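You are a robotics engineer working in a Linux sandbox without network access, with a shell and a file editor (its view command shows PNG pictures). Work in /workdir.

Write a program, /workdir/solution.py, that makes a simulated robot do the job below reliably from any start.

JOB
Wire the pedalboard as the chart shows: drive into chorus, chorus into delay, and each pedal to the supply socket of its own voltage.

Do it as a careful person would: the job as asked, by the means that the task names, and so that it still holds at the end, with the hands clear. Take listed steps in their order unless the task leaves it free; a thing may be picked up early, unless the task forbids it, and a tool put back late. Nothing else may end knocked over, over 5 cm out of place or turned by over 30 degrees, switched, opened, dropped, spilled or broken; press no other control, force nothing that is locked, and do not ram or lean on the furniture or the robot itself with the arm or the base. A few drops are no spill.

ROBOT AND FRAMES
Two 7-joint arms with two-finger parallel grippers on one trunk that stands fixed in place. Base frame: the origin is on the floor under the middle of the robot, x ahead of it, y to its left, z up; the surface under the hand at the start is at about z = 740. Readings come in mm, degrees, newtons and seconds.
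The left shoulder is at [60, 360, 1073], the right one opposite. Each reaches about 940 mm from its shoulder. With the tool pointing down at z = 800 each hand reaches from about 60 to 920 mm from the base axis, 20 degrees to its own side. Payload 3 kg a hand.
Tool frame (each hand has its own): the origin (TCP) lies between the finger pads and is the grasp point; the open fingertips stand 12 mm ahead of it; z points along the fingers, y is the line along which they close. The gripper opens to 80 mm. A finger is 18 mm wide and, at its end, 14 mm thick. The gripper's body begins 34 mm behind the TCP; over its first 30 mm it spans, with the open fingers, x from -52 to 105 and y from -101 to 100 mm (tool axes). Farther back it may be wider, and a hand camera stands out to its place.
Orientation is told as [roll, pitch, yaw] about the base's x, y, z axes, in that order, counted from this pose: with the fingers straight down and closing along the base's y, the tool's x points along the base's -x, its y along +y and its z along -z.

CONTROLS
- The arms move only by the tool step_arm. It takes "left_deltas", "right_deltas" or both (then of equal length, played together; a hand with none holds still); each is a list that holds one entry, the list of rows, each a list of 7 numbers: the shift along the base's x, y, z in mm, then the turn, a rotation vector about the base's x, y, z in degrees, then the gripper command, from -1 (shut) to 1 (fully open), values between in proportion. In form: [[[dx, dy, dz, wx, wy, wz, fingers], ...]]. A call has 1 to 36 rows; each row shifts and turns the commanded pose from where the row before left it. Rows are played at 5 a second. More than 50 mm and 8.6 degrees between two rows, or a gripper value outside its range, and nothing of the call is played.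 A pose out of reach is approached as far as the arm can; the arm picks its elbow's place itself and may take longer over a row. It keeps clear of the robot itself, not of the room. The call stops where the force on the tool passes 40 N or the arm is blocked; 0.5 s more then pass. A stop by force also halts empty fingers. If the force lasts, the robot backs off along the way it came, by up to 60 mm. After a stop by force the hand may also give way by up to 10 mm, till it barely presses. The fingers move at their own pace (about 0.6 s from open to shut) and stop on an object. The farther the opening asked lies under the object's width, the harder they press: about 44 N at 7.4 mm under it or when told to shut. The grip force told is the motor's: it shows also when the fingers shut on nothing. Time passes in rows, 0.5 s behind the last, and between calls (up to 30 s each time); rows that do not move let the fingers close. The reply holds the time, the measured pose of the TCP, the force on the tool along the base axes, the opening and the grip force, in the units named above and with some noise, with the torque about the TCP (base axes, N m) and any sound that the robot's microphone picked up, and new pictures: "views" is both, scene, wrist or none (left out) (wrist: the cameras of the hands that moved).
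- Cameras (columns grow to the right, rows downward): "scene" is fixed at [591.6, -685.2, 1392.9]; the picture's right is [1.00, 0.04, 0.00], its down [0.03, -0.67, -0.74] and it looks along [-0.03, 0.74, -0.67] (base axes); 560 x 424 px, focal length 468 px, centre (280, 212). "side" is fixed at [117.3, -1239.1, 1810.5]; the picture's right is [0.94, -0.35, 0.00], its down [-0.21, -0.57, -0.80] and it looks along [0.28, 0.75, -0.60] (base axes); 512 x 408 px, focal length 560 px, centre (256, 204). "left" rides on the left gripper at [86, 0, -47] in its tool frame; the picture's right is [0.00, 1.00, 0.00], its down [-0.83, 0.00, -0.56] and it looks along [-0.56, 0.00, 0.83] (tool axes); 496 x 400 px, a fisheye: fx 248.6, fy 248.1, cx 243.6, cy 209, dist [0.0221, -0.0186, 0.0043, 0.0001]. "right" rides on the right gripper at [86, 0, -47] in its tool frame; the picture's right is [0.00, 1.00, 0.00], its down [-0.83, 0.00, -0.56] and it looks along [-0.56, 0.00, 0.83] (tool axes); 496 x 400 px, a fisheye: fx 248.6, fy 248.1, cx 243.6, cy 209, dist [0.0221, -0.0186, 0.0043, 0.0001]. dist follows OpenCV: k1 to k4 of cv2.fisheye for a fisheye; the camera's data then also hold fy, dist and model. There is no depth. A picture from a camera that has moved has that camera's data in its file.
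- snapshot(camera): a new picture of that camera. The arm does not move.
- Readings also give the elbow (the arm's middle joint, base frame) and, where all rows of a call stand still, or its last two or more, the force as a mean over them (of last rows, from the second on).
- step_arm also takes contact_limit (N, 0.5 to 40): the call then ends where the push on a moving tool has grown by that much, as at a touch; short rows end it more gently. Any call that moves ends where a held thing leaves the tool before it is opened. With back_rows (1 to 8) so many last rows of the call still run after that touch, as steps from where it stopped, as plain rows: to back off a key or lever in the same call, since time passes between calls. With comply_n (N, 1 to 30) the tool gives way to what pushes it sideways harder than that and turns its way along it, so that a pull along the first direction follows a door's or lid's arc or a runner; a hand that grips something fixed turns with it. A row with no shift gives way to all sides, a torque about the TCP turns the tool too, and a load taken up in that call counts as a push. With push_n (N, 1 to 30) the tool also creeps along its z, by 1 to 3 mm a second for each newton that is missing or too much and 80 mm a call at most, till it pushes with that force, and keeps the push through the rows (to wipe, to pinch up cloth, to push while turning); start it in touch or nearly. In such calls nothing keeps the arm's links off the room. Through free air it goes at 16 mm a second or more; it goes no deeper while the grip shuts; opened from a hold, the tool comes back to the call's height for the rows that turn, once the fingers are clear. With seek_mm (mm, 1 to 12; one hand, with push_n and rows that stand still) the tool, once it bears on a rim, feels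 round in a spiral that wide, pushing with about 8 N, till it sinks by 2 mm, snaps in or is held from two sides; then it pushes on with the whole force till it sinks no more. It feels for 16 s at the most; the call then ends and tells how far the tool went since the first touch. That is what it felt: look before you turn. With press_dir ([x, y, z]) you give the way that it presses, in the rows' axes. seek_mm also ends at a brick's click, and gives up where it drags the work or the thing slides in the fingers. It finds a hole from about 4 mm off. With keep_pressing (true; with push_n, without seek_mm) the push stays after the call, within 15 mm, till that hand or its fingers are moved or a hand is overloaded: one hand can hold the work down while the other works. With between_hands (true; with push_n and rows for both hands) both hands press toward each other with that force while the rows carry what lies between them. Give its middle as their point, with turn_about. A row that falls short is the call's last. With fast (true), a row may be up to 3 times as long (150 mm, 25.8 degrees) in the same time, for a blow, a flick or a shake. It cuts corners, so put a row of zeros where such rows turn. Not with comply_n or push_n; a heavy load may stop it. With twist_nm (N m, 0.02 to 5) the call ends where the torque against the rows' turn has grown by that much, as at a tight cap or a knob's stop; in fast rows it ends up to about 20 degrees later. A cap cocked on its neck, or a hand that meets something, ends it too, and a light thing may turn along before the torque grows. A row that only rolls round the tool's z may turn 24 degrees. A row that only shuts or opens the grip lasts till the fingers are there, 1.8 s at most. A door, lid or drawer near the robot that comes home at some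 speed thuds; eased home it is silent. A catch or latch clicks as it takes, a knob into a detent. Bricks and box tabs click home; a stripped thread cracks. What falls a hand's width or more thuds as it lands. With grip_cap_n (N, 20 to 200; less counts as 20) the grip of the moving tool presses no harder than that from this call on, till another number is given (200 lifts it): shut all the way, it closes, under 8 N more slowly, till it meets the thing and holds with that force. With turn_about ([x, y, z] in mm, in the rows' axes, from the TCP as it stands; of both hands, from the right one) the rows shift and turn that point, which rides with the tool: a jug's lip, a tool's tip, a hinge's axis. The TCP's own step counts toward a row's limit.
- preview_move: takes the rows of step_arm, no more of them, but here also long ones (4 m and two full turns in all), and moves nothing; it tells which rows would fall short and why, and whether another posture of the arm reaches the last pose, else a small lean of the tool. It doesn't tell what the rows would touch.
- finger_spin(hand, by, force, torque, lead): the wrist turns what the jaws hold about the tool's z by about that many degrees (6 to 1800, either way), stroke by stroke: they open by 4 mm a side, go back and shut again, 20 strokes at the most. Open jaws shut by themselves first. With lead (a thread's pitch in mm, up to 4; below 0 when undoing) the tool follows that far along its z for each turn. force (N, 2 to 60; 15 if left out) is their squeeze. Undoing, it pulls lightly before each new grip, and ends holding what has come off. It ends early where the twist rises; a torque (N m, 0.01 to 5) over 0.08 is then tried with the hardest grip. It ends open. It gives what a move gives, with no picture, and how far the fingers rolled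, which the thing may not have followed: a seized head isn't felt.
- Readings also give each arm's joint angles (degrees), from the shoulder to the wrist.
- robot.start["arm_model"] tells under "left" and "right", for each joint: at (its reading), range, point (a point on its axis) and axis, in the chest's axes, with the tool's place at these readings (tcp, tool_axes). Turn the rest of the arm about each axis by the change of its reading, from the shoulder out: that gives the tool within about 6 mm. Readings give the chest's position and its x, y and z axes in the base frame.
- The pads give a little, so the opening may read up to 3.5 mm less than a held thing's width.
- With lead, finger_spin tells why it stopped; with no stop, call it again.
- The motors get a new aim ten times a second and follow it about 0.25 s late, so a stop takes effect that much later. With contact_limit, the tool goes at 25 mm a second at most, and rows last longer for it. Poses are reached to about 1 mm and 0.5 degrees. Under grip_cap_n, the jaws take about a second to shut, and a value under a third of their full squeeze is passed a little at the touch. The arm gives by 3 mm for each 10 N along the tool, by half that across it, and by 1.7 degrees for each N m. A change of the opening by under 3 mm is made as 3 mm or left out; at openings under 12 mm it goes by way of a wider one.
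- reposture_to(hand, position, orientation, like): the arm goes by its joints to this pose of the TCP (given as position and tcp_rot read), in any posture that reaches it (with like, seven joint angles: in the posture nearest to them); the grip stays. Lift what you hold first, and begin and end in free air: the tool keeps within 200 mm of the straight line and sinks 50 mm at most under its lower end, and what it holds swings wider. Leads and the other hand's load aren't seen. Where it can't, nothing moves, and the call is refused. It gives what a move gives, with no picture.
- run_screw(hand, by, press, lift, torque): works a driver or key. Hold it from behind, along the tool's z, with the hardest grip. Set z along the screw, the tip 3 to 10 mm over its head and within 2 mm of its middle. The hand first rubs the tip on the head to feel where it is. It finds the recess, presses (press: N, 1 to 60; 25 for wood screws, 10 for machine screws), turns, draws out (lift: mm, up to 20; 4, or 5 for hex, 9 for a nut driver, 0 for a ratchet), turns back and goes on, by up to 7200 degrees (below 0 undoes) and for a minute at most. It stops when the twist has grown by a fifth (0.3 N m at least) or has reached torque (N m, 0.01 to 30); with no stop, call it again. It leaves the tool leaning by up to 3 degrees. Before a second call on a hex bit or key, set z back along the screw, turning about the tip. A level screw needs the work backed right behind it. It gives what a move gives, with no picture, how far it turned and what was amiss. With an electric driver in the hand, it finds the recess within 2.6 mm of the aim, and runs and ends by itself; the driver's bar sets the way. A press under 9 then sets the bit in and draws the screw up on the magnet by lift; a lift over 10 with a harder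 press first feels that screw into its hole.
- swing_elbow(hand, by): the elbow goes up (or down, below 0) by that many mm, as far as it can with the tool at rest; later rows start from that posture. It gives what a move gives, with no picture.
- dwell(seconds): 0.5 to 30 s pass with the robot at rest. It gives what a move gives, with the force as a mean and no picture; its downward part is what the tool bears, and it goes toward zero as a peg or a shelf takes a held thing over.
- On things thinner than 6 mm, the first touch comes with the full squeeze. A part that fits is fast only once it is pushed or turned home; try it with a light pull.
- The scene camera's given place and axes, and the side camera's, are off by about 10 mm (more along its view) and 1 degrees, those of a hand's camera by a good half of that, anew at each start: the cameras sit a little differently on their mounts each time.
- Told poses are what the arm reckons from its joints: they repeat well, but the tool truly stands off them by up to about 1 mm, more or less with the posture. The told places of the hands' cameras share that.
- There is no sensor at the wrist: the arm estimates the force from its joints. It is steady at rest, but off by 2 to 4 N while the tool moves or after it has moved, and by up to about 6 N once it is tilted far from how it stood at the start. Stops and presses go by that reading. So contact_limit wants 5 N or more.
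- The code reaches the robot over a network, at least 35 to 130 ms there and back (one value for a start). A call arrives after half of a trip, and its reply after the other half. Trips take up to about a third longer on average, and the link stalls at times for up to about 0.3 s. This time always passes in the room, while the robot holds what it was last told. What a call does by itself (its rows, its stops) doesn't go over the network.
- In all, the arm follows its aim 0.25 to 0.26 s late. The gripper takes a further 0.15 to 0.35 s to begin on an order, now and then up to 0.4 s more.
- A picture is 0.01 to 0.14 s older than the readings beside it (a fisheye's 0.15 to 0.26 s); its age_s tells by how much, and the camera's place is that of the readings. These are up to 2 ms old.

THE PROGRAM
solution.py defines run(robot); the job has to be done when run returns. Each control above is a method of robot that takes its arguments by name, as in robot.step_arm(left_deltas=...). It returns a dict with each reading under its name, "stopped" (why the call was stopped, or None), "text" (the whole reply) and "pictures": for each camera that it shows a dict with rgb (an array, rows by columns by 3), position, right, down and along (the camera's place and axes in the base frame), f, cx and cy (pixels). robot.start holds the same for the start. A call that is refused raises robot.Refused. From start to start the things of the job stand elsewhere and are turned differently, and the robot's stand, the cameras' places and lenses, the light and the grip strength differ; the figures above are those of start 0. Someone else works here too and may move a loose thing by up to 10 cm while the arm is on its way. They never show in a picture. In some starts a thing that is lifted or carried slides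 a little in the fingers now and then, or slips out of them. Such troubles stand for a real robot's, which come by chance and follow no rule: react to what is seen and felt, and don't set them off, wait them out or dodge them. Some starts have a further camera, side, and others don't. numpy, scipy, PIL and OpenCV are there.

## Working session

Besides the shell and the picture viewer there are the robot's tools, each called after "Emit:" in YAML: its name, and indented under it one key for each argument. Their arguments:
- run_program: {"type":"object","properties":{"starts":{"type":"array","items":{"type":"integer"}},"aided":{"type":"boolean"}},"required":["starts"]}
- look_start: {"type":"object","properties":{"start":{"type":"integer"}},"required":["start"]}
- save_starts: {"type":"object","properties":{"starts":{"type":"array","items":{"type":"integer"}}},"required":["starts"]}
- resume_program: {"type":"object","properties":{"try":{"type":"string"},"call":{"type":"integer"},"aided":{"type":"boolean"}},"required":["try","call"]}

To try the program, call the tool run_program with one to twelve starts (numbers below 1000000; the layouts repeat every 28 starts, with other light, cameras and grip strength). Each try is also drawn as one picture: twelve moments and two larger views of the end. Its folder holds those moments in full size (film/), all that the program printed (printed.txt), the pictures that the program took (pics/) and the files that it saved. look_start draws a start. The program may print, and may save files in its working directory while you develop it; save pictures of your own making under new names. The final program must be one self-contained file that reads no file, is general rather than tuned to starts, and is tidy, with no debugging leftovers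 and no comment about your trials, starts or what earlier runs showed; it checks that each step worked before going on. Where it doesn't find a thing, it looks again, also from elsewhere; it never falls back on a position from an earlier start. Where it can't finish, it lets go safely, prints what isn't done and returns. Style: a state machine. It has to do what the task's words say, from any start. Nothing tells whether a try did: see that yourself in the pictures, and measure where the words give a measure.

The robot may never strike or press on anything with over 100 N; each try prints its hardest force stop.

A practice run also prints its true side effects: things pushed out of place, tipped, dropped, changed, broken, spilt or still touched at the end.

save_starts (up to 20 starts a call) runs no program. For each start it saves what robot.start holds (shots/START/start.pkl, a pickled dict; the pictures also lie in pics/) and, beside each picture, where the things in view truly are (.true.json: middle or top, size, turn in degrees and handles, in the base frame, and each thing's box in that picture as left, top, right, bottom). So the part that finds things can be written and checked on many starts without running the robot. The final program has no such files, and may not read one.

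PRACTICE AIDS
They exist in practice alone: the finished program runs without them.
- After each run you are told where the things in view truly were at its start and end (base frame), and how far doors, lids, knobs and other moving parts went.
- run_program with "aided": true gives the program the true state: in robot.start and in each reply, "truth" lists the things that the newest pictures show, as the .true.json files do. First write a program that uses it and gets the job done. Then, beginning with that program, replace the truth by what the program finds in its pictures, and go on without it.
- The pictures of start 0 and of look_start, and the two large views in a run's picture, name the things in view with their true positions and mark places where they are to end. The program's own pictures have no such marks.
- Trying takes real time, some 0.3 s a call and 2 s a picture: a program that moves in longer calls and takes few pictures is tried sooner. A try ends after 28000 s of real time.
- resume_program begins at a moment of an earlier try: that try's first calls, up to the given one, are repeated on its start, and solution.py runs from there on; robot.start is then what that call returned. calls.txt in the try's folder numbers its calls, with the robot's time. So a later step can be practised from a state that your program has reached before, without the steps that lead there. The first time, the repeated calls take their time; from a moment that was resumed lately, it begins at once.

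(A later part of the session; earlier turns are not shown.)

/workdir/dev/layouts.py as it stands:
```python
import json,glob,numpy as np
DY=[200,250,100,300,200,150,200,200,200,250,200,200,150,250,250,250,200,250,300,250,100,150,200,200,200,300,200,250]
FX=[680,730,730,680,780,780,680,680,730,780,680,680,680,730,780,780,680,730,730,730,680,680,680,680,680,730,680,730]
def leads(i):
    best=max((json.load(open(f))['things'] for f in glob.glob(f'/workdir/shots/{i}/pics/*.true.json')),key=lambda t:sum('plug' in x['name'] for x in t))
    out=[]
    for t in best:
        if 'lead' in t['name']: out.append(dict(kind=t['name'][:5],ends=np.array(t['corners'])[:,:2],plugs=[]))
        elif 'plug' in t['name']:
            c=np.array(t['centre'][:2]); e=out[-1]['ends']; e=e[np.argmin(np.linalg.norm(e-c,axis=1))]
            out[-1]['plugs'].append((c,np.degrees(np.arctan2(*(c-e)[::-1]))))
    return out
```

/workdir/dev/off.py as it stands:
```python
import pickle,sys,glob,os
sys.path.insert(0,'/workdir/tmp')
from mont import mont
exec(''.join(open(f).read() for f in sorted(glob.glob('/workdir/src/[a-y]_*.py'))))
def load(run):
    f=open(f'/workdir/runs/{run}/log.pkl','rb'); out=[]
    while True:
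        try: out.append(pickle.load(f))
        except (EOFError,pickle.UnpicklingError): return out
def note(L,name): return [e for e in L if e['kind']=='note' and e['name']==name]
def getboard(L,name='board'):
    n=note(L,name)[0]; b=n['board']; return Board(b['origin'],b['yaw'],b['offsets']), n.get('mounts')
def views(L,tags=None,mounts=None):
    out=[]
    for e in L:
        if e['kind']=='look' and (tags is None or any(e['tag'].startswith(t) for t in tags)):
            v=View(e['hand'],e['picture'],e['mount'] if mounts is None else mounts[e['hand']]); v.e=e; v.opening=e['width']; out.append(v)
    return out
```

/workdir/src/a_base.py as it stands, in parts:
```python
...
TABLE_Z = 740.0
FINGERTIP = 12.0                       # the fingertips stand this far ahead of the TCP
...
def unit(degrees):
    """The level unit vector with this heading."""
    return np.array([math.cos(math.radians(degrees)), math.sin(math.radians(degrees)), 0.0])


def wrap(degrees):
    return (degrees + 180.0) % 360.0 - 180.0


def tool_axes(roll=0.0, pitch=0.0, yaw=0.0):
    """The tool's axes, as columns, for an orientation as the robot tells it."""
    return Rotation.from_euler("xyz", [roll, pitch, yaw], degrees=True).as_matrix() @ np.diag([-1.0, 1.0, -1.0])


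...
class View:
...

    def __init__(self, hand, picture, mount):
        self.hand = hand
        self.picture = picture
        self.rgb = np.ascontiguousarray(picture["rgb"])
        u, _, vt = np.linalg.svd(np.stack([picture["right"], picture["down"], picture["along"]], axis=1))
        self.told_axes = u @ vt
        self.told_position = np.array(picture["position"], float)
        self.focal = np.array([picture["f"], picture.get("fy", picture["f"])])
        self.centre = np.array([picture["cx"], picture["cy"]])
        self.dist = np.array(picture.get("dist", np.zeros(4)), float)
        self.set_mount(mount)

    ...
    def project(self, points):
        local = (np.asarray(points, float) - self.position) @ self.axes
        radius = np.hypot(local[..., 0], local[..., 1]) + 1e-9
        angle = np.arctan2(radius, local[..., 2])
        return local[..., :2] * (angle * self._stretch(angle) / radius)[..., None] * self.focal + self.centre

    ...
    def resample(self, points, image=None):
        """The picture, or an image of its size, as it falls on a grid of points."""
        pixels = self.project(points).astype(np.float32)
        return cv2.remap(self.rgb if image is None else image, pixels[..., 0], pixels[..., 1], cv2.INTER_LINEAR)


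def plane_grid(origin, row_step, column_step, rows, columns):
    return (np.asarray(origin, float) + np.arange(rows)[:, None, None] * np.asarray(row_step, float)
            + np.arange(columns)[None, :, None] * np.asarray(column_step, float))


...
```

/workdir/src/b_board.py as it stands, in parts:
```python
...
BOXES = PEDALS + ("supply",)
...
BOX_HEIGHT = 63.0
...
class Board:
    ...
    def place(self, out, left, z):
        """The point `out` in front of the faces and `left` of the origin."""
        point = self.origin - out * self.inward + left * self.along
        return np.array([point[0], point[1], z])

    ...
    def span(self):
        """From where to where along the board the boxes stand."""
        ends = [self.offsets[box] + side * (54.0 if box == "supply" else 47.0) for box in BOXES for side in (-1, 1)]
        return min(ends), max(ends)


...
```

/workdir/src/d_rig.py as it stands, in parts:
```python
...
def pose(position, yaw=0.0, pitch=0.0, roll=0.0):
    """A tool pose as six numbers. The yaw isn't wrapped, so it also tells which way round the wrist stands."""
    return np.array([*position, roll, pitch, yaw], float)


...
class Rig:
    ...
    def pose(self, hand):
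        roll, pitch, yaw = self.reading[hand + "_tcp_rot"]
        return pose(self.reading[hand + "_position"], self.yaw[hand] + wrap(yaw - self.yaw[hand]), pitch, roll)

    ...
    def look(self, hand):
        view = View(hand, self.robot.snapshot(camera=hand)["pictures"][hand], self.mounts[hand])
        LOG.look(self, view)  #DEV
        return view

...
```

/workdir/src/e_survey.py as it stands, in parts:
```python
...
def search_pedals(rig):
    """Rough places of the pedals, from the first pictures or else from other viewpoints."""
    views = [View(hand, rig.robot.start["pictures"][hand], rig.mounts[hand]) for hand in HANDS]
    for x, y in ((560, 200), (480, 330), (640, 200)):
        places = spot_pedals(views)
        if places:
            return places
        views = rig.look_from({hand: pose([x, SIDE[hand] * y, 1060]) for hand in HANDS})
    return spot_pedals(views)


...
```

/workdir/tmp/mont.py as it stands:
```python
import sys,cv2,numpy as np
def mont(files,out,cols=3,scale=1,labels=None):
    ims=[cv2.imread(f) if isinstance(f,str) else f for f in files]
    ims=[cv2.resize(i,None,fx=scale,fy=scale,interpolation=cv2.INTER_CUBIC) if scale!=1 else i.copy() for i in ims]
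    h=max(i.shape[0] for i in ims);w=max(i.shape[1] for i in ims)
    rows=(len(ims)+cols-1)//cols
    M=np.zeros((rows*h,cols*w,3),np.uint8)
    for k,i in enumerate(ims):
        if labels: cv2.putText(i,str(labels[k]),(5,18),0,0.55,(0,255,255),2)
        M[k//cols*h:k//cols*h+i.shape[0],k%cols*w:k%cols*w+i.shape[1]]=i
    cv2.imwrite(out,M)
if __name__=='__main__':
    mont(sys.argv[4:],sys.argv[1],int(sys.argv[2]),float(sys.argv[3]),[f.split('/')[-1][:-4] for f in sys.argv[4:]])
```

```bash
cd /workdir
cat > src/c_table.py <<'E'

# ---------------------------------------------------------------- the leads on the table

@dataclass(frozen=True)
class Kind:
    """The sizes of a kind of lead. A plug is a pin, a round body and a tapered relief, which the cable leaves."""
    name: str
    diameter: float
    pin: float
    cable: float
    gauge: float
    body: float = 27.0
    relief: float = 10.0

    @property
    def nose(self):
        return self.body / 2 + self.pin

    @property
    def heel(self):
        return self.body / 2 + self.relief


PATCH = Kind("patch", diameter=14.0, pin=30.0, cable=190.0, gauge=4.7)
POWER = Kind("power", diameter=11.0, pin=9.5, cable=450.0, gauge=3.7)


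@dataclass(eq=False)
class Plug:
    """A loose plug: the middle of its body, the heading of its pin, and its cable as far as it was traced."""
    kind: Kind
    centre: np.ndarray
    heading: float
    score: float
    cable: np.ndarray = None

    def point(self, ahead):
        return self.centre + ahead * unit(self.heading)[:2]


def board_outline(board):
    """Corner points of the board, of each box and of its knobs, as convex solids."""
    low, high = board.span()
    solids = [((2.5, -125), (low - 11, high + 11), (11, 25))]
    for box in BOXES:
        half = 54 if box == "supply" else 47
        solids.append(((0, -120), (board.offsets[box] - half, board.offsets[box] + half), (25, BOX_HEIGHT + 1)))
    solids.append(((-28, -120), (low, high), (25, 78)))
    return [np.array([board.place(out, left, TABLE_Z + z) for out, left, z in itertools.product(*solid)])
            for solid in solids]


def open_sight(view, board):
    """The pixels that show neither the lens's rim, nor the own fingers, nor the board."""
    rows, columns = view.rgb.shape[:2]
    pixels = np.stack(np.meshgrid(np.arange(columns), np.arange(rows)), axis=-1)
    mask = np.linalg.norm(pixels - view.centre, axis=-1) < 1.03 * view.focal[0]
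    mask[:2], mask[:, :2], mask[:, -2:] = False, False, False
    edge = view.project(view.tcp + np.array([[11.0, y, FINGERTIP + 2] for y in (-55, 0, 55)]) @ view.tool.T)
    mask[int(edge[:, 1].min()):] = False
    mask = mask.astype(np.uint8)
    blend = np.linspace(0, 1, 40)[:, None]
    for solid in board_outline(board):
        for a, b in itertools.combinations(range(0, 8, 2), 2):
            low, high = (view.project(solid[a + k] + blend * (solid[b + k] - solid[a + k])) for k in (0, 1))
            cv2.fillPoly(mask, [np.round(np.concatenate([low, high[::-1]])).astype(np.int32)], 0)
    return mask


class Map:
    """A level plane seen from above, pieced together from views: how black and how red it is at each place."""

    def __init__(self, views, board, low, high, step, height):
        self.low, self.step = np.array(low, float), step
        shape = np.ceil((np.array(high) - low) / step).astype(int)
        self.rgb = np.zeros((*shape, 3), np.uint8)
        self.black, self.red = np.zeros(shape, np.float32), np.zeros(shape, np.float32)
        nearest = np.full(shape, np.inf, np.float32)
        for view in views:
            first = np.clip((view.position[:2] - 400 - self.low) / step, 0, shape - 1).astype(int)
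            last = np.clip((view.position[:2] + 400 - self.low) / step, first + 1, shape).astype(int)
            window = np.s_[first[0]:last[0], first[1]:last[1]]
            grid = plane_grid([*(self.low + first * step), TABLE_Z + height], [step, 0, 0], [0, step, 0],
                              *(last - first))
            layers = view.resample(grid, np.dstack([view.rgb, 255 * open_sight(view, board)]))
            rgb, seen = layers[..., :3], layers[..., 3] > 250
            distance = np.where(seen, np.linalg.norm(grid[..., :2] - view.position[:2], axis=-1), np.inf)
            better = distance < nearest[window]
            if better.any():
                for whole, part in zip((nearest, self.rgb, self.black, self.red),
                                       (distance, rgb, *self._classify(rgb, seen))):
                    whole[window][better] = part[better]
        self.seen = np.isfinite(nearest).astype(np.float32)

    def _classify(self, rgb, seen):
        red, green, blue = (rgb[..., k].astype(np.float32) for k in range(3))
        value = np.maximum(np.maximum(red, green), blue)
        usual = np.percentile(value[seen], 75)
        coarse = cv2.resize(np.minimum(value, 1.1 * usual) * seen, None, fx=self.step / 4, fy=self.step / 4,
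                            interpolation=cv2.INTER_AREA)
        ground = cv2.blur(cv2.dilate(coarse, np.ones((9, 9), np.uint8)), (5, 5))
        ground = np.maximum(cv2.resize(ground, value.shape[::-1]), 0.5 * usual)
        black = np.clip((0.82 - value / ground) / 0.42, 0, 1)
        redness = np.clip(((red - np.maximum(green, blue)) / (red + 10) - 0.17) / 0.33, 0, 1)
        return black * (1 - redness), redness * np.clip(value / ground / 0.3 - 0.5, 0, 1)

    def colour(self, kind):
        return self.red if kind is PATCH else self.black

    def sample(self, layer, points):
        index = (np.asarray(points)[..., :2] - self.low) / self.step
        return ndimage.map_coordinates(layer, np.moveaxis(index, -1, 0), order=1)

    def points(self, mask):
        return np.argwhere(mask) * self.step + self.low


def placed(shape, centres, headings):
    """The points of a flat shape for each pair of centre and heading."""
    angle = np.radians(np.asarray(headings, float))[..., None]
    x = shape[:, 0] * np.cos(angle) - shape[:, 1] * np.sin(angle)
    y = shape[:, 0] * np.sin(angle) + shape[:, 1] * np.cos(angle)
    return np.asarray(centres)[..., None, :2] + np.stack([x, y], axis=-1)


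def lattice(xs, ys):
    return np.array(list(itertools.product(xs, ys)), float)


def plug_likeness(table, kind, centres, headings, margin):
    """How well a plug's outline fits at these places: its colour inside it, and something else around it."""
    half, radius = kind.body / 2, kind.diameter / 2
    lengthwise = np.linspace(margin - half, half - margin, 6)
    parts = ((lattice(lengthwise, [margin - radius, 0, radius - margin]), 1.0),
             (lattice([-half - 3, -half - 7, -half - 12], [0]), 0.3),
             (lattice(lengthwise, [radius + margin + 0.5]), -0.25),
             (lattice(lengthwise, [-radius - margin - 0.5]), -0.25),
             (lattice([half + margin + 1, half + margin + 5, half + 14], [1.5 - radius, 0, radius - 1.5]), -0.4),
             (lattice([-half - 5, -half - 9], [-radius - 0.5, radius + 0.5]), -0.15))
    layer = table.colour(kind) + 0.4 * (1 - table.seen)
    return sum(weight * table.sample(layer, placed(shape, centres, headings)).mean(axis=-1)
               for shape, weight in parts) / 1.3


def polish_plug(table, plug, margin):
    """The plug moved to where its outline fits best."""
    centre, heading, score = plug.centre, plug.heading, plug.score
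    for size in (1.5, 1.0, 0.6, 0.3):
        steps = np.array(list(itertools.product((-2, -1, 0, 1, 2), repeat=3))) * size
        centres, headings = placed(steps[:, :2], centre, heading), heading + 2.5 * steps[:, 2]
        scores = plug_likeness(table, plug.kind, centres, headings, margin)
        weights = np.exp((scores - scores.max()) / 0.006)
        weights /= weights.sum()
        centre, heading, score = weights @ centres, weights @ headings, scores.max()
    return Plug(plug.kind, centre, wrap(heading), float(score))


def find_plugs(table, kind, margin=2.0, least=0.55):
    """All that looks like a loose plug of this kind, the best first."""
    solid = (table.colour(kind) > 0.6).astype(np.uint8)
    depth = cv2.distanceTransform(solid, cv2.DIST_L2, 5) * table.step
    spine = (depth > 0.33 * kind.diameter) & (depth < kind.diameter) & (depth > cv2.dilate(depth, None) - table.step / 2)
    seeds = table.points(spine)
    if not len(seeds):
        return []
    seeds = seeds[np.unique(np.round(seeds / 2.5), axis=0, return_index=True)[1]]
    headings = np.arange(0, 360, 10.0)
    scores = plug_likeness(table, kind, seeds[:, None], headings[None], margin)
    rough, plugs = [], []
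    for seed in np.argsort(-scores.max(axis=1)):
        if scores[seed].max() < least - 0.15 or len(rough) >= 24:
            break
        if all(np.linalg.norm(seeds[seed] - other.centre) > 9 for other in rough):
            rough.append(Plug(kind, seeds[seed], headings[scores[seed].argmax()], 0.0))
    for plug in sorted((polish_plug(table, plug, margin) for plug in rough), key=lambda plug: -plug.score):
        offsets = [placed((plug.centre - other.centre)[None], [0, 0], -other.heading)[0] for other in plugs]
        if plug.score > least and all(abs(x) > kind.body or abs(y) > 0.7 * kind.diameter for x, y in offsets):
            plugs.append(plug)
    return plugs


class Trace:
    """All likely courses of the cable that leaves a plug, grown step by step along its colour."""
    STEP = 6.0
    TURNS = np.array([0, -3, 3, -7, 7, -12, 12, -19, 19], float)

    def __init__(self, table, miss, plug, beam=350):
        points, angles, costs = plug.point(-plug.kind.heel)[None], np.array([plug.heading + 180]), np.zeros(1)
        self.layers = [(points, angles, costs, None)]
        for _ in range(int(plug.kind.cable / self.STEP) + 5):
            parents = np.repeat(np.arange(len(costs)), len(self.TURNS))
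            turns = np.tile(self.TURNS, len(costs))
            angles = angles[parents] + turns
            strides = self.STEP * np.stack([np.cos(np.radians(angles)), np.sin(np.radians(angles))], axis=1)
            points = points[parents] + strides
            costs = (costs[parents] + (turns / 22) ** 2 + 0.5 * table.sample(miss, points)
                     + 0.5 * table.sample(miss, points - strides / 2))
            order = np.argsort(costs)
            cells = np.round(np.column_stack([points / 2.5, angles % 360 / 8])[order]).astype(np.int64)
            keep = order[np.sort(np.unique(cells @ [1 << 30, 1 << 10, 1], return_index=True)[1])[:beam]]
            points, angles, costs = points[keep], angles[keep], costs[keep]
            self.layers.append((points, angles, costs, parents[keep]))

    def best(self, closing_cost):
        """The cheapest course, where closing_cost(length, points, headings) is added for ending there."""
        totals = [costs + closing_cost(k * self.STEP, points, angles)
                  for k, (points, angles, costs, _) in enumerate(self.layers)]
        last = int(np.argmin([total.min() for total in totals]))
        index, course = int(totals[last].argmin()), []
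        for points, _, _, parents in self.layers[last::-1]:
            course.append(points[index])
            index = None if parents is None else parents[index]
        return float(totals[last].min()), np.array(course[::-1])

    def to_plug(self, plug):
        """Cost and course if the cable ends in this loose plug."""
        def closing(length, points, angles):
            gap = placed(points - plug.point(-plug.kind.heel), [0, 0], -plug.heading)
            return ((gap[:, 1] / 4) ** 2 + (np.maximum(np.abs(gap[:, 0]) - self.STEP, 0) / 4) ** 2
                    + (wrap(angles - plug.heading) / 35) ** 2 + ((length - gap[:, 0] - plug.kind.cable) / 9) ** 2)
        return self.best(closing)

    def to_socket(self, kind, heel):
        """Cost and course if the cable rises to a seated plug's heel; that raised part isn't traced."""
        def closing(length, points, angles):
            rest, gap = kind.cable - length, heel[:2] - points
            distance, bearing = np.linalg.norm(gap, axis=1), np.degrees(np.arctan2(gap[:, 1], gap[:, 0]))
            return (((distance - 0.85 * rest) / 18) ** 2 + (wrap(angles - bearing) / 50) ** 2
                    + (0.02 * rest if 70 <= rest <= 110 else 1e3))
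        return self.best(closing)

    def to_nowhere(self, kind):
        """Cost and course if the cable's other end isn't seen."""
        return self.best(lambda length, *_: 0.3 * abs(kind.cable - length))


def miss_costs(table, kind):
    """What it costs a traced cable to pass each place: nothing on the middle of its colour, little where hidden."""
    own = cv2.GaussianBlur(table.colour(kind), (0, 0), 1.0 / table.step)
    other = table.colour(POWER if kind is PATCH else PATCH)
    cover = np.maximum(cv2.dilate(1 - table.seen, None, iterations=2), 0.9 * cv2.dilate(other, None))
    return np.minimum(1.6 * np.clip(1 - own / 0.8, 0, 1), 1.6 - 1.25 * cover).astype(np.float32)

E
python3 - <<'E'
s=open('/workdir/src/a_base.py').read()
s=s.replace('''    def __init__(self, hand, picture, mount):
        self.hand = hand
        self.picture = picture
''','''    def __init__(self, hand, picture, mount, tool_pose):
        self.hand = hand
        self.picture = picture  #DEV
        self.tcp, self.tool = tool_pose[:3], tool_axes(*tool_pose[3:])
''')
open('/workdir/src/a_base.py','w').write(s)
s=open('/workdir/src/d_rig.py').read()
s=s.replace('''["pictures"][hand], self.mounts[hand])''','''["pictures"][hand], self.mounts[hand], self.pose(hand))''')
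open('/workdir/src/d_rig.py','w').write(s)
s=open('/workdir/src/e_survey.py').read()
s=s.replace('''["pictures"][hand], rig.mounts[hand]) for''','''["pictures"][hand], rig.mounts[hand], rig.pose(hand)) for''')
open('/workdir/src/e_survey.py','w').write(s)
s=open('/workdir/dev/off.py').read()
s=s.replace("mounts[e['hand']]);","mounts[e['hand']],e['pose']);")
s+='''
def draw(table,plugs,scale=1,layer=None):
    im=table.rgb[...,::-1].copy() if layer is None else cv2.cvtColor((np.clip(layer,0,1)*255).astype(np.uint8),cv2.COLOR_GRAY2BGR)
    if scale!=1: im=cv2.resize(im,None,fx=scale,fy=scale)
    im=np.ascontiguousarray(im[::-1,::-1]); H,W=im.shape[:2]
    px=lambda p:np.round(np.array([W-1,H-1])-((np.asarray(p)[...,:2]-table.low)/table.step*scale)[...,::-1]).astype(np.int32)
    cols=[(255,0,0),(0,200,0),(0,200,255),(255,0,255),(255,255,0),(0,128,255)]
    for k,p in enumerate(plugs):
        c=cols[k%6]; k_=p.kind
        cv2.polylines(im,[px(placed(np.array([[-13.5,-1],[13.5,-1],[k_.nose,0],[13.5,1],[-13.5,1]])*[1,k_.diameter/2+1],p.centre,p.heading))],True,c,1)
        cv2.putText(im,'%d:%.2f'%(k,p.score),tuple(map(int,px(p.centre)+[-20,-12])),0,0.4,c,1)
        if p.cable is not None: cv2.polylines(im,[px(p.cable)],False,c,1)
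    return im
'''
open('/workdir/dev/off.py','w').write(s)
E
cat > tmp/t8.py <<'E'
exec(open('dev/off.py').read())
import time
ims=[]
for run in ('008_start21','008_start4'):
    L=load(run); b,m=getboard(L); V=views(L,['table','first'],m);t=time.time()
    T=Map(V,b,b.origin[:2]+[-400,-560],b.origin[:2]+[120,560],1.0,4); print(time.time()-t)
    allp=[]
    for kind in (POWER,PATCH):
        P=find_plugs(T,kind); print(time.time()-t,[(np.round(p.centre).tolist(),round(p.heading),round(p.score,2)) for p in P])
        ms=miss_costs(T,kind)
        for p in P:
            tr=Trace(T,ms,p); r=[tr.to_plug(q) for q in P]; print([round(min(x[0],999),1) for x in r]); p.cable=min(r,key=lambda x:x[0])[1]
        print(time.time()-t); allp+=P
    ims+=[draw(T,allp),draw(T,[],layer=T.black+.5*T.red+.25*(1-T.seen))]
mont(ims,'tmp/a.png',2,0.9)
E
python3 tmp/t8.py
```

```text
1.362813949584961
1.769542932510376 [([606.0, 94.0], 80, 0.95), ([524.0, -391.0], -101, 0.94), ([406.0, -259.0], -141, 0.92), ([693.0, 239.0], 78, 0.79), ([655.0, -257.0], -88, 0.73), ([490.0, 193.0], 105, 0.69), ([779.0, -578.0], -57, 0.67), ([667.0, -114.0], -82, 0.61), ([660.0, 32.0], -99, 0.61), ([499.0, 159.0], -67, 0.58), ([702.0, -181.0], -87, 0.57)]
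[999, 2.0, 657.4, 999, 484.5, 999, 999, 999, 999, 999, 999]
[2.0, 999, 999, 999, 766.6, 939.5, 999, 320.1, 101.3, 999, 989.0]
[311.9, 999, 999, 999, 999, 2.2, 999, 999, 999, 20.2, 999]
[786.1, 999, 999, 999, 1.9, 999, 999, 235.9, 962.6, 999, 46.3]
[336.6, 999, 999, 1.8, 999, 999, 999, 598.0, 161.3, 999, 797.2]
[918.0, 999, 2.2, 999, 999, 999, 999, 999, 999, 999, 999]
[999, 999, 999, 999, 999, 999, 999, 999, 999, 999, 999]
[999, 999, 999, 233.9, 999, 999, 999, 999, 581.4, 999, 999]
[999, 999, 999, 913.8, 999, 999, 999, 999, 999, 999, 999]
[999, 999, 999, 999, 999, 999, 999, 999, 999, 999, 999]
[653.5, 999, 999, 61.0, 999, 999, 999, 944.2, 345.4, 999, 999]
3.8350470066070557
3.9585487842559814 [([606.0, 288.0], 105, 1.0), ([644.0, -378.0], -83, 0.94), ([650.0, 57.0], -80, 0.93), ([634.0, -140.0], 90, 0.91)]
[223.9, 999, 0.3, 999]
[999, 224.2, 999, 0.8]
[0.4, 999, 221.9, 999]
[999, 0.6, 999, 223.6]
4.141546964645386
0.7701535224914551
1.0918433666229248 [([641.0, -311.0], -92, 0.92), ([673.0, -195.0], -115, 0.9), ([652.0, 278.0], 102, 0.89), ([592.0, 331.0], 94, 0.82), ([598.0, -161.0], -90, 0.8), ([657.0, 174.0], -112, 0.67), ([776.0, -135.0], 98, 0.65), ([685.0, -440.0], 100, 0.61), ([776.0, -95.0], 92, 0.6), ([777.0, -190.0], -86, 0.57)]
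[999, 661.3, 342.3, 999, 582.0, 25.0, 999, 999, 969.7, 705.6]
[999, 999, 2.1, 188.4, 999, 37.8, 999, 999, 999, 868.9]
[364.3, 1.9, 999, 999, 102.0, 999, 312.7, 999, 224.8, 230.9]
[999, 254.1, 999, 999, 1.7, 999, 999, 999, 999, 999]
[999, 999, 129.1, 1.5, 999, 294.7, 999, 999, 999, 999]
[999, 999, 999, 999, 999, 999, 999, 999, 999, 999]
[999, 999, 999, 999, 999, 999, 999, 999, 999, 999]
[999, 999, 999, 999, 999, 999, 999, 460.2, 999, 999]
[999, 999, 999, 999, 999, 999, 993.0, 999, 999, 999]
[999, 999, 849.3, 999, 999, 750.9, 999, 999, 999, 999]
2.5874814987182617
2.725522994995117 [([724.0, 318.0], 96, 0.99), ([753.0, 83.0], -80, 0.83), ([794.0, -345.0], -77, 0.81), ([759.0, -108.0], 106, 0.8)]
[224.4, 0.4, 999, 999]
[0.3, 223.1, 999, 999]
[999, 999, 223.5, 0.5]
[999, 999, 0.8, 225.4]
2.911892890930176
```

View /workdir/tmp/a.png

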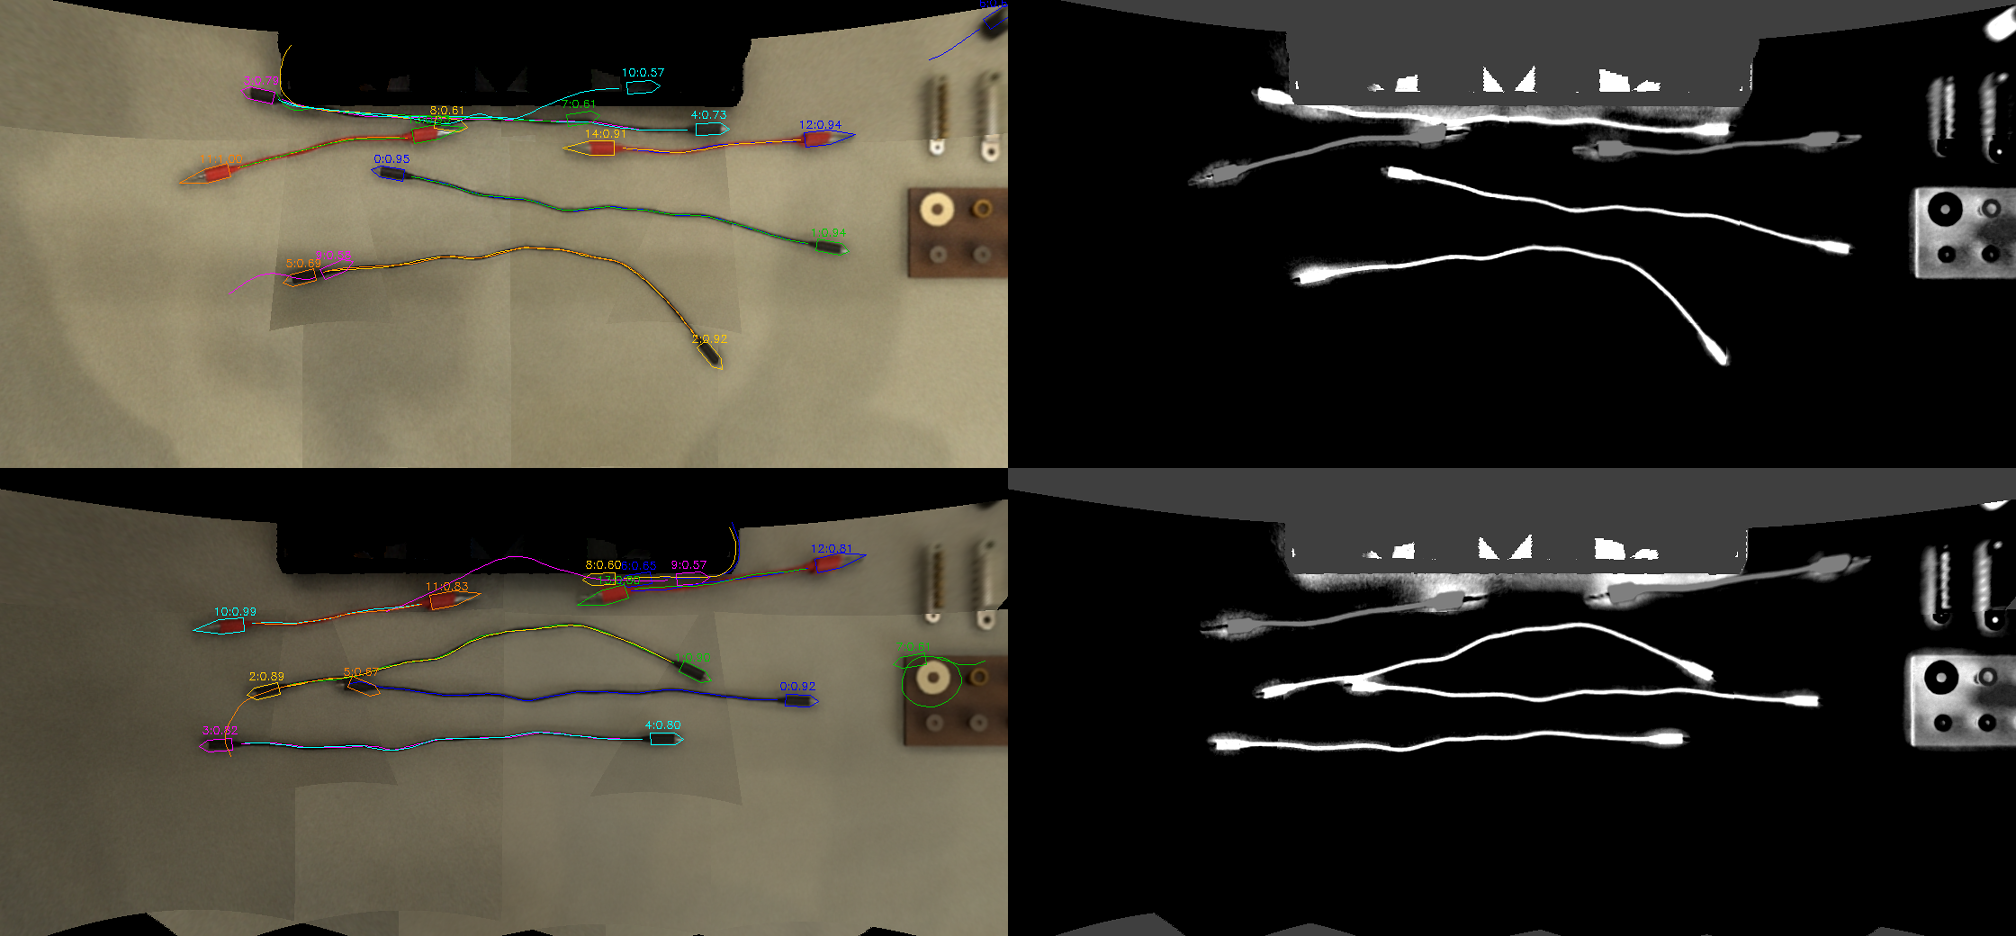

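```bash
cd /workdir && ls && wc -l src/* dev/* && ls runs
```

```text
dev
pics
runs
shots
solution.py
src
start0
tmp
   95 src/a_base.py
  161 src/b_board.py
  243 src/c_table.py
   96 src/d_rig.py
   85 src/e_survey.py
   23 src/z_dev.py
   20 dev/e1.py
   24 dev/e2.py
   19 dev/e3.py
   14 dev/e4.py
   26 dev/geo0.py
   12 dev/layouts.py
   31 dev/lib0.py
   31 dev/off.py
  880 total
002_start1
004_start0
005_start0
006_start0
007_start0
008_start21
008_start4
```

```bash
cd /workdir && cat src/a_base.py src/b_board.py
```

```text
"""Wires the pedalboard: two patch leads between the pedals, one power lead per pedal to the supply.

Units are mm, degrees and newtons; positions are in the robot's base frame.
"""
import itertools
import math
from dataclasses import dataclass, field

import cv2
import numpy as np
from scipy import ndimage, sparse
from scipy.optimize import least_squares
from scipy.sparse.csgraph import dijkstra
from scipy.spatial.transform import Rotation

HANDS = ("left", "right")
SIDE = {"left": 1.0, "right": -1.0}
UP = np.array([0.0, 0.0, 1.0])
TABLE_Z = 740.0
FINGERTIP = 12.0                       # the fingertips stand this far ahead of the TCP
CAMERA_IN_TOOL = np.array([86.0, 0.0, -47.0])


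def unit(degrees):
    """The level unit vector with this heading."""
    return np.array([math.cos(math.radians(degrees)), math.sin(math.radians(degrees)), 0.0])


def wrap(degrees):
    return (degrees + 180.0) % 360.0 - 180.0


def tool_axes(roll=0.0, pitch=0.0, yaw=0.0):
    """The tool's axes, as columns, for an orientation as the robot tells it."""
    return Rotation.from_euler("xyz", [roll, pitch, yaw], degrees=True).as_matrix() @ np.diag([-1.0, 1.0, -1.0])


# ---------------------------------------------------------------- cameras

class View:
    """A picture from a hand camera. `mount` corrects the camera's told place: a shift and a turn in its own axes."""

    def __init__(self, hand, picture, mount, tool_pose):
        self.hand = hand
        self.picture = picture  #DEV
        self.tcp, self.tool = tool_pose[:3], tool_axes(*tool_pose[3:])
        self.rgb = np.ascontiguousarray(picture["rgb"])
        u, _, vt = np.linalg.svd(np.stack([picture["right"], picture["down"], picture["along"]], axis=1))
        self.told_axes = u @ vt
        self.told_position = np.array(picture["position"], float)
        self.focal = np.array([picture["f"], picture.get("fy", picture["f"])])
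        self.centre = np.array([picture["cx"], picture["cy"]])
        self.dist = np.array(picture.get("dist", np.zeros(4)), float)
        self.set_mount(mount)

    def set_mount(self, mount):
        self.position = self.told_position + self.told_axes @ mount[:3]
        self.axes = self.told_axes @ Rotation.from_rotvec(mount[3:], degrees=True).as_matrix()

    def _stretch(self, angle):
        k, a2 = self.dist, angle * angle
        return 1 + a2 * (k[0] + a2 * (k[1] + a2 * (k[2] + a2 * k[3])))

    def project(self, points):
        local = (np.asarray(points, float) - self.position) @ self.axes
        radius = np.hypot(local[..., 0], local[..., 1]) + 1e-9
        angle = np.arctan2(radius, local[..., 2])
        return local[..., :2] * (angle * self._stretch(angle) / radius)[..., None] * self.focal + self.centre

    def rays(self, pixels):
        flat = (np.asarray(pixels, float) - self.centre) / self.focal
        radius = np.hypot(flat[..., 0], flat[..., 1]) + 1e-12
        angle = radius
        for _ in range(6):
            angle = radius / self._stretch(angle)
        local = np.concatenate([flat * (np.sin(angle) / radius)[..., None], np.cos(angle)[..., None]], axis=-1)
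        return local @ self.axes.T

    def resample(self, points, image=None):
        """The picture, or an image of its size, as it falls on a grid of points."""
        pixels = self.project(points).astype(np.float32)
        return cv2.remap(self.rgb if image is None else image, pixels[..., 0], pixels[..., 1], cv2.INTER_LINEAR)


def plane_grid(origin, row_step, column_step, rows, columns):
    return (np.asarray(origin, float) + np.arange(rows)[:, None, None] * np.asarray(row_step, float)
            + np.arange(columns)[None, :, None] * np.asarray(column_step, float))


def peaks(score, radius, least):
    """Rows and columns of the local maxima that reach `least`, the best first."""
    top = cv2.dilate(score, np.ones((2 * radius + 1, 2 * radius + 1), np.uint8))
    found = np.argwhere((score >= top) & (score >= least))
    return found[np.argsort(-score[found[:, 0], found[:, 1]])]


# ---------------------------------------------------------------- the board

PEDALS = ("drive", "chorus", "delay")
BOXES = PEDALS + ("supply",)
BOX_HUES = {"drive": (5, 21), "chorus": (88, 128), "delay": (38, 75)}    # as on the chart
BOX_SATURATION = {"drive": 160, "chorus": 60, "delay": 95}
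SOCKET_PITCH = 31.0
SOCKET_HEIGHT = 36.5
BOX_HEIGHT = 63.0


def colour_mask(rgb, box):
    hsv = cv2.cvtColor(rgb, cv2.COLOR_RGB2HSV)
    low, high = BOX_HUES[box]
    return (hsv[..., 0] >= low) & (hsv[..., 0] <= high) & (hsv[..., 1] >= BOX_SATURATION[box]) & (hsv[..., 2] > 30)


def spot_pedals(views):
    """Rough place of each pedal's middle socket from its colour, or None if a pedal isn't seen."""
    step = 3.0
    grid = plane_grid([400, -600, TABLE_Z + SOCKET_HEIGHT], [step, 0, 0], [0, step, 0], 200, 400)
    places = {}
    for box in PEDALS:
        found = []
        for view in views:
            mask = cv2.morphologyEx(colour_mask(view.resample(grid), box).astype(np.uint8), cv2.MORPH_CLOSE,
                                    np.ones((3, 3), np.uint8))
            count, labels, stats, _ = cv2.connectedComponentsWithStats(mask)
            for label in range(1, count):
                blob = grid[labels == label]
                front = blob[blob[:, 0] < blob[:, 0].min() + 25]
                if 4000 < len(blob) * step ** 2 < 30000 and 70 < np.ptp(front[:, 1]) < 135:
                    place = np.array([blob[:, 0].min() + 10, front[:, 1].mean(), TABLE_Z + SOCKET_HEIGHT])
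                    found.append((np.linalg.norm(place - view.position), place))
        if not found:
            return None
        places[box] = min(found, key=lambda entry: entry[0])[1]
    gaps = [np.linalg.norm(places[a] - places[b]) for a, b in itertools.combinations(PEDALS, 2)]
    return places if 80 < min(gaps) and max(gaps) < 330 else None


def ring_kernel(inner, outer, step):
    reach = int(7.0 / step)
    radius = np.hypot(*np.mgrid[-reach:reach + 1, -reach:reach + 1]) * step
    kernel = np.clip((radius - inner) / step + 0.5, 0, 1) * np.clip((outer - radius) / step + 0.5, 0, 1)
    return (kernel / kernel.sum()).astype(np.float32)


def find_holes(view, middle, along):
    """Dark round holes near the upright plane through `middle` along `along`: (pixel, point, box, strength) each."""
    step, margin = 0.5, 17
    nearest = middle + along * ((view.position - middle) @ along)
    grid = plane_grid(nearest - 220 * along - 36 * UP, step * UP, step * along, 144, 880)
    rgb = view.resample(grid)
    value = rgb.max(axis=2).astype(np.float32)
    core, smooth = (cv2.GaussianBlur(value, (0, 0), sigma / step) for sigma in (1.2, 0.9))
    sectors = np.array([np.roll(smooth, np.round(4.7 / step * unit(a)[:2]).astype(int), (0, 1))
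                        for a in range(0, 360, 45)])
    darkest, brightest = sectors.min(axis=0), sectors.max(axis=0)
    strength = (darkest - core) / (darkest + 8) - 0.25 * (brightest - darkest) / (brightest + 8)
    edge_kernel, around = ring_kernel(3.2, 4.2, step) - ring_kernel(-1, 2.4, step), ring_kernel(5.0, 7.0, step)
    holes = []
    for row, column in peaks(strength[margin:-margin, margin:-margin], 8, 0.07)[:40] + margin:
        near = rgb[row - 14:row + 15, column - 14:column + 15]
        shares = {box: (colour_mask(near, box) * around).sum() for box in PEDALS}
        box = max(PEDALS, key=shares.get)
        if shares[box] < 0.6:
            box = "supply"
            if (np.ptp(near, axis=2) * around).sum() > 0.45 * (darkest[row, column] + 8):
                continue
        edge = cv2.matchTemplate(value[row - 17:row + 18, column - 17:column + 18], edge_kernel, cv2.TM_CCORR)
        weight = np.maximum(edge - 0.8 * edge.max(), 0) + 1e-6
        point = (grid[row - 3:row + 4, column - 3:column + 4] * weight[..., None]).sum(axis=(0, 1)) / weight.sum()
        holes.append((view.project(point), point, box, float(strength[row, column])))
    return holes


def find_socket_rows(holes, along):
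    """For each box the best row of three evenly spaced holes, ordered against `along`, that is from left to right."""
    rows = {}
    for box in BOXES:
        own = sorted((hole for hole in holes if hole[2] == box), key=lambda hole: -hole[1] @ along)[:30]
        best = 0.0
        for trio in itertools.combinations(own, 3):
            a, b, c = (hole[1] for hole in trio)
            strength = min(hole[3] for hole in trio) + 0.3 * sum(hole[3] for hole in trio)
            if (abs(np.linalg.norm(a - c) - 2 * SOCKET_PITCH) < 14 and np.linalg.norm(a + c - 2 * b) < 3.5
                    and abs(a[2] - c[2]) < 7 and strength > best):
                best, rows[box] = strength, trio
    return rows


def locate_row(view, trio):
    """Where the middle hole of a level row is, judged by how wide the row looks."""
    a, b, c = view.rays([hole[0] for hole in trio])
    width = np.linalg.norm(a / a[2] - c / c[2])
    return view.position - b / b[2] * 2 * SOCKET_PITCH / width


class Board:
    """The row of boxes. Its frame: `inward` points into the sockets, `along` to the left along the faces."""

    def __init__(self, origin, yaw, offsets):
        self.origin, self.yaw, self.offsets = np.array(origin, float), float(yaw), dict(offsets)
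        self.inward, self.along = unit(yaw), unit(yaw + 90)

    def socket(self, box, index):
        """The mouth of a socket; index 0 is the box's left one."""
        return self.origin + self.along * (self.offsets[box] + (1 - index) * SOCKET_PITCH)

    def place(self, out, left, z):
        """The point `out` in front of the faces and `left` of the origin."""
        point = self.origin - out * self.inward + left * self.along
        return np.array([point[0], point[1], z])

    def coordinates(self, points):
        offset = np.asarray(points, float)[..., :2] - self.origin[:2]
        return -offset @ self.inward[:2], offset @ self.along[:2]

    def span(self):
        """From where to where along the board the boxes stand."""
        ends = [self.offsets[box] + side * (54.0 if box == "supply" else 47.0) for box in BOXES for side in (-1, 1)]
        return min(ends), max(ends)


def adjust(sightings, board, mounts):
    """Fits the board and both camera mounts to sightings (view, box, index, pixel).

    Returns the board, the mounts and each sighting's error in pixels.
    """
    by_view = {}
    for number, (view, *_) in enumerate(sightings):
        by_view.setdefault(id(view), (view, []))[1].append(number)
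    pixels = np.array([sighting[3] for sighting in sightings])
    which = np.array([BOXES.index(sighting[1]) for sighting in sightings])
    within = np.array([(1 - sighting[2]) * SOCKET_PITCH for sighting in sightings])
    first_offsets = np.array([board.offsets[box] for box in BOXES])

    def unpack(x):
        origin = board.origin + x[12] * board.inward + x[13] * UP
        return Board(origin, x[14], zip(BOXES, x[15:])), {"left": x[:6], "right": x[6:12]}

    def errors(x):
        trial, trial_mounts = unpack(x)
        points = trial.origin + (x[15:][which] + within)[:, None] * trial.along
        found = np.empty_like(pixels)
        for view, numbers in by_view.values():
            view.set_mount(trial_mounts[view.hand])
            found[numbers] = view.project(points[numbers])
        return found - pixels

    def residuals(x):
        return np.concatenate([errors(x).ravel(), x[:12] / np.tile([12, 12, 20, 1.5, 1.5, 1.5], 2),
                               (x[15:] - first_offsets) / 500])

    x = np.concatenate([mounts["left"], mounts["right"], [0, 0, board.yaw], first_offsets])
    x = least_squares(residuals, x, loss="soft_l1", f_scale=3.0, max_nfev=25).x
    x = least_squares(residuals, x, loss="cauchy", f_scale=1.0, max_nfev=25).x
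    return *unpack(x), np.linalg.norm(errors(x), axis=1)
```

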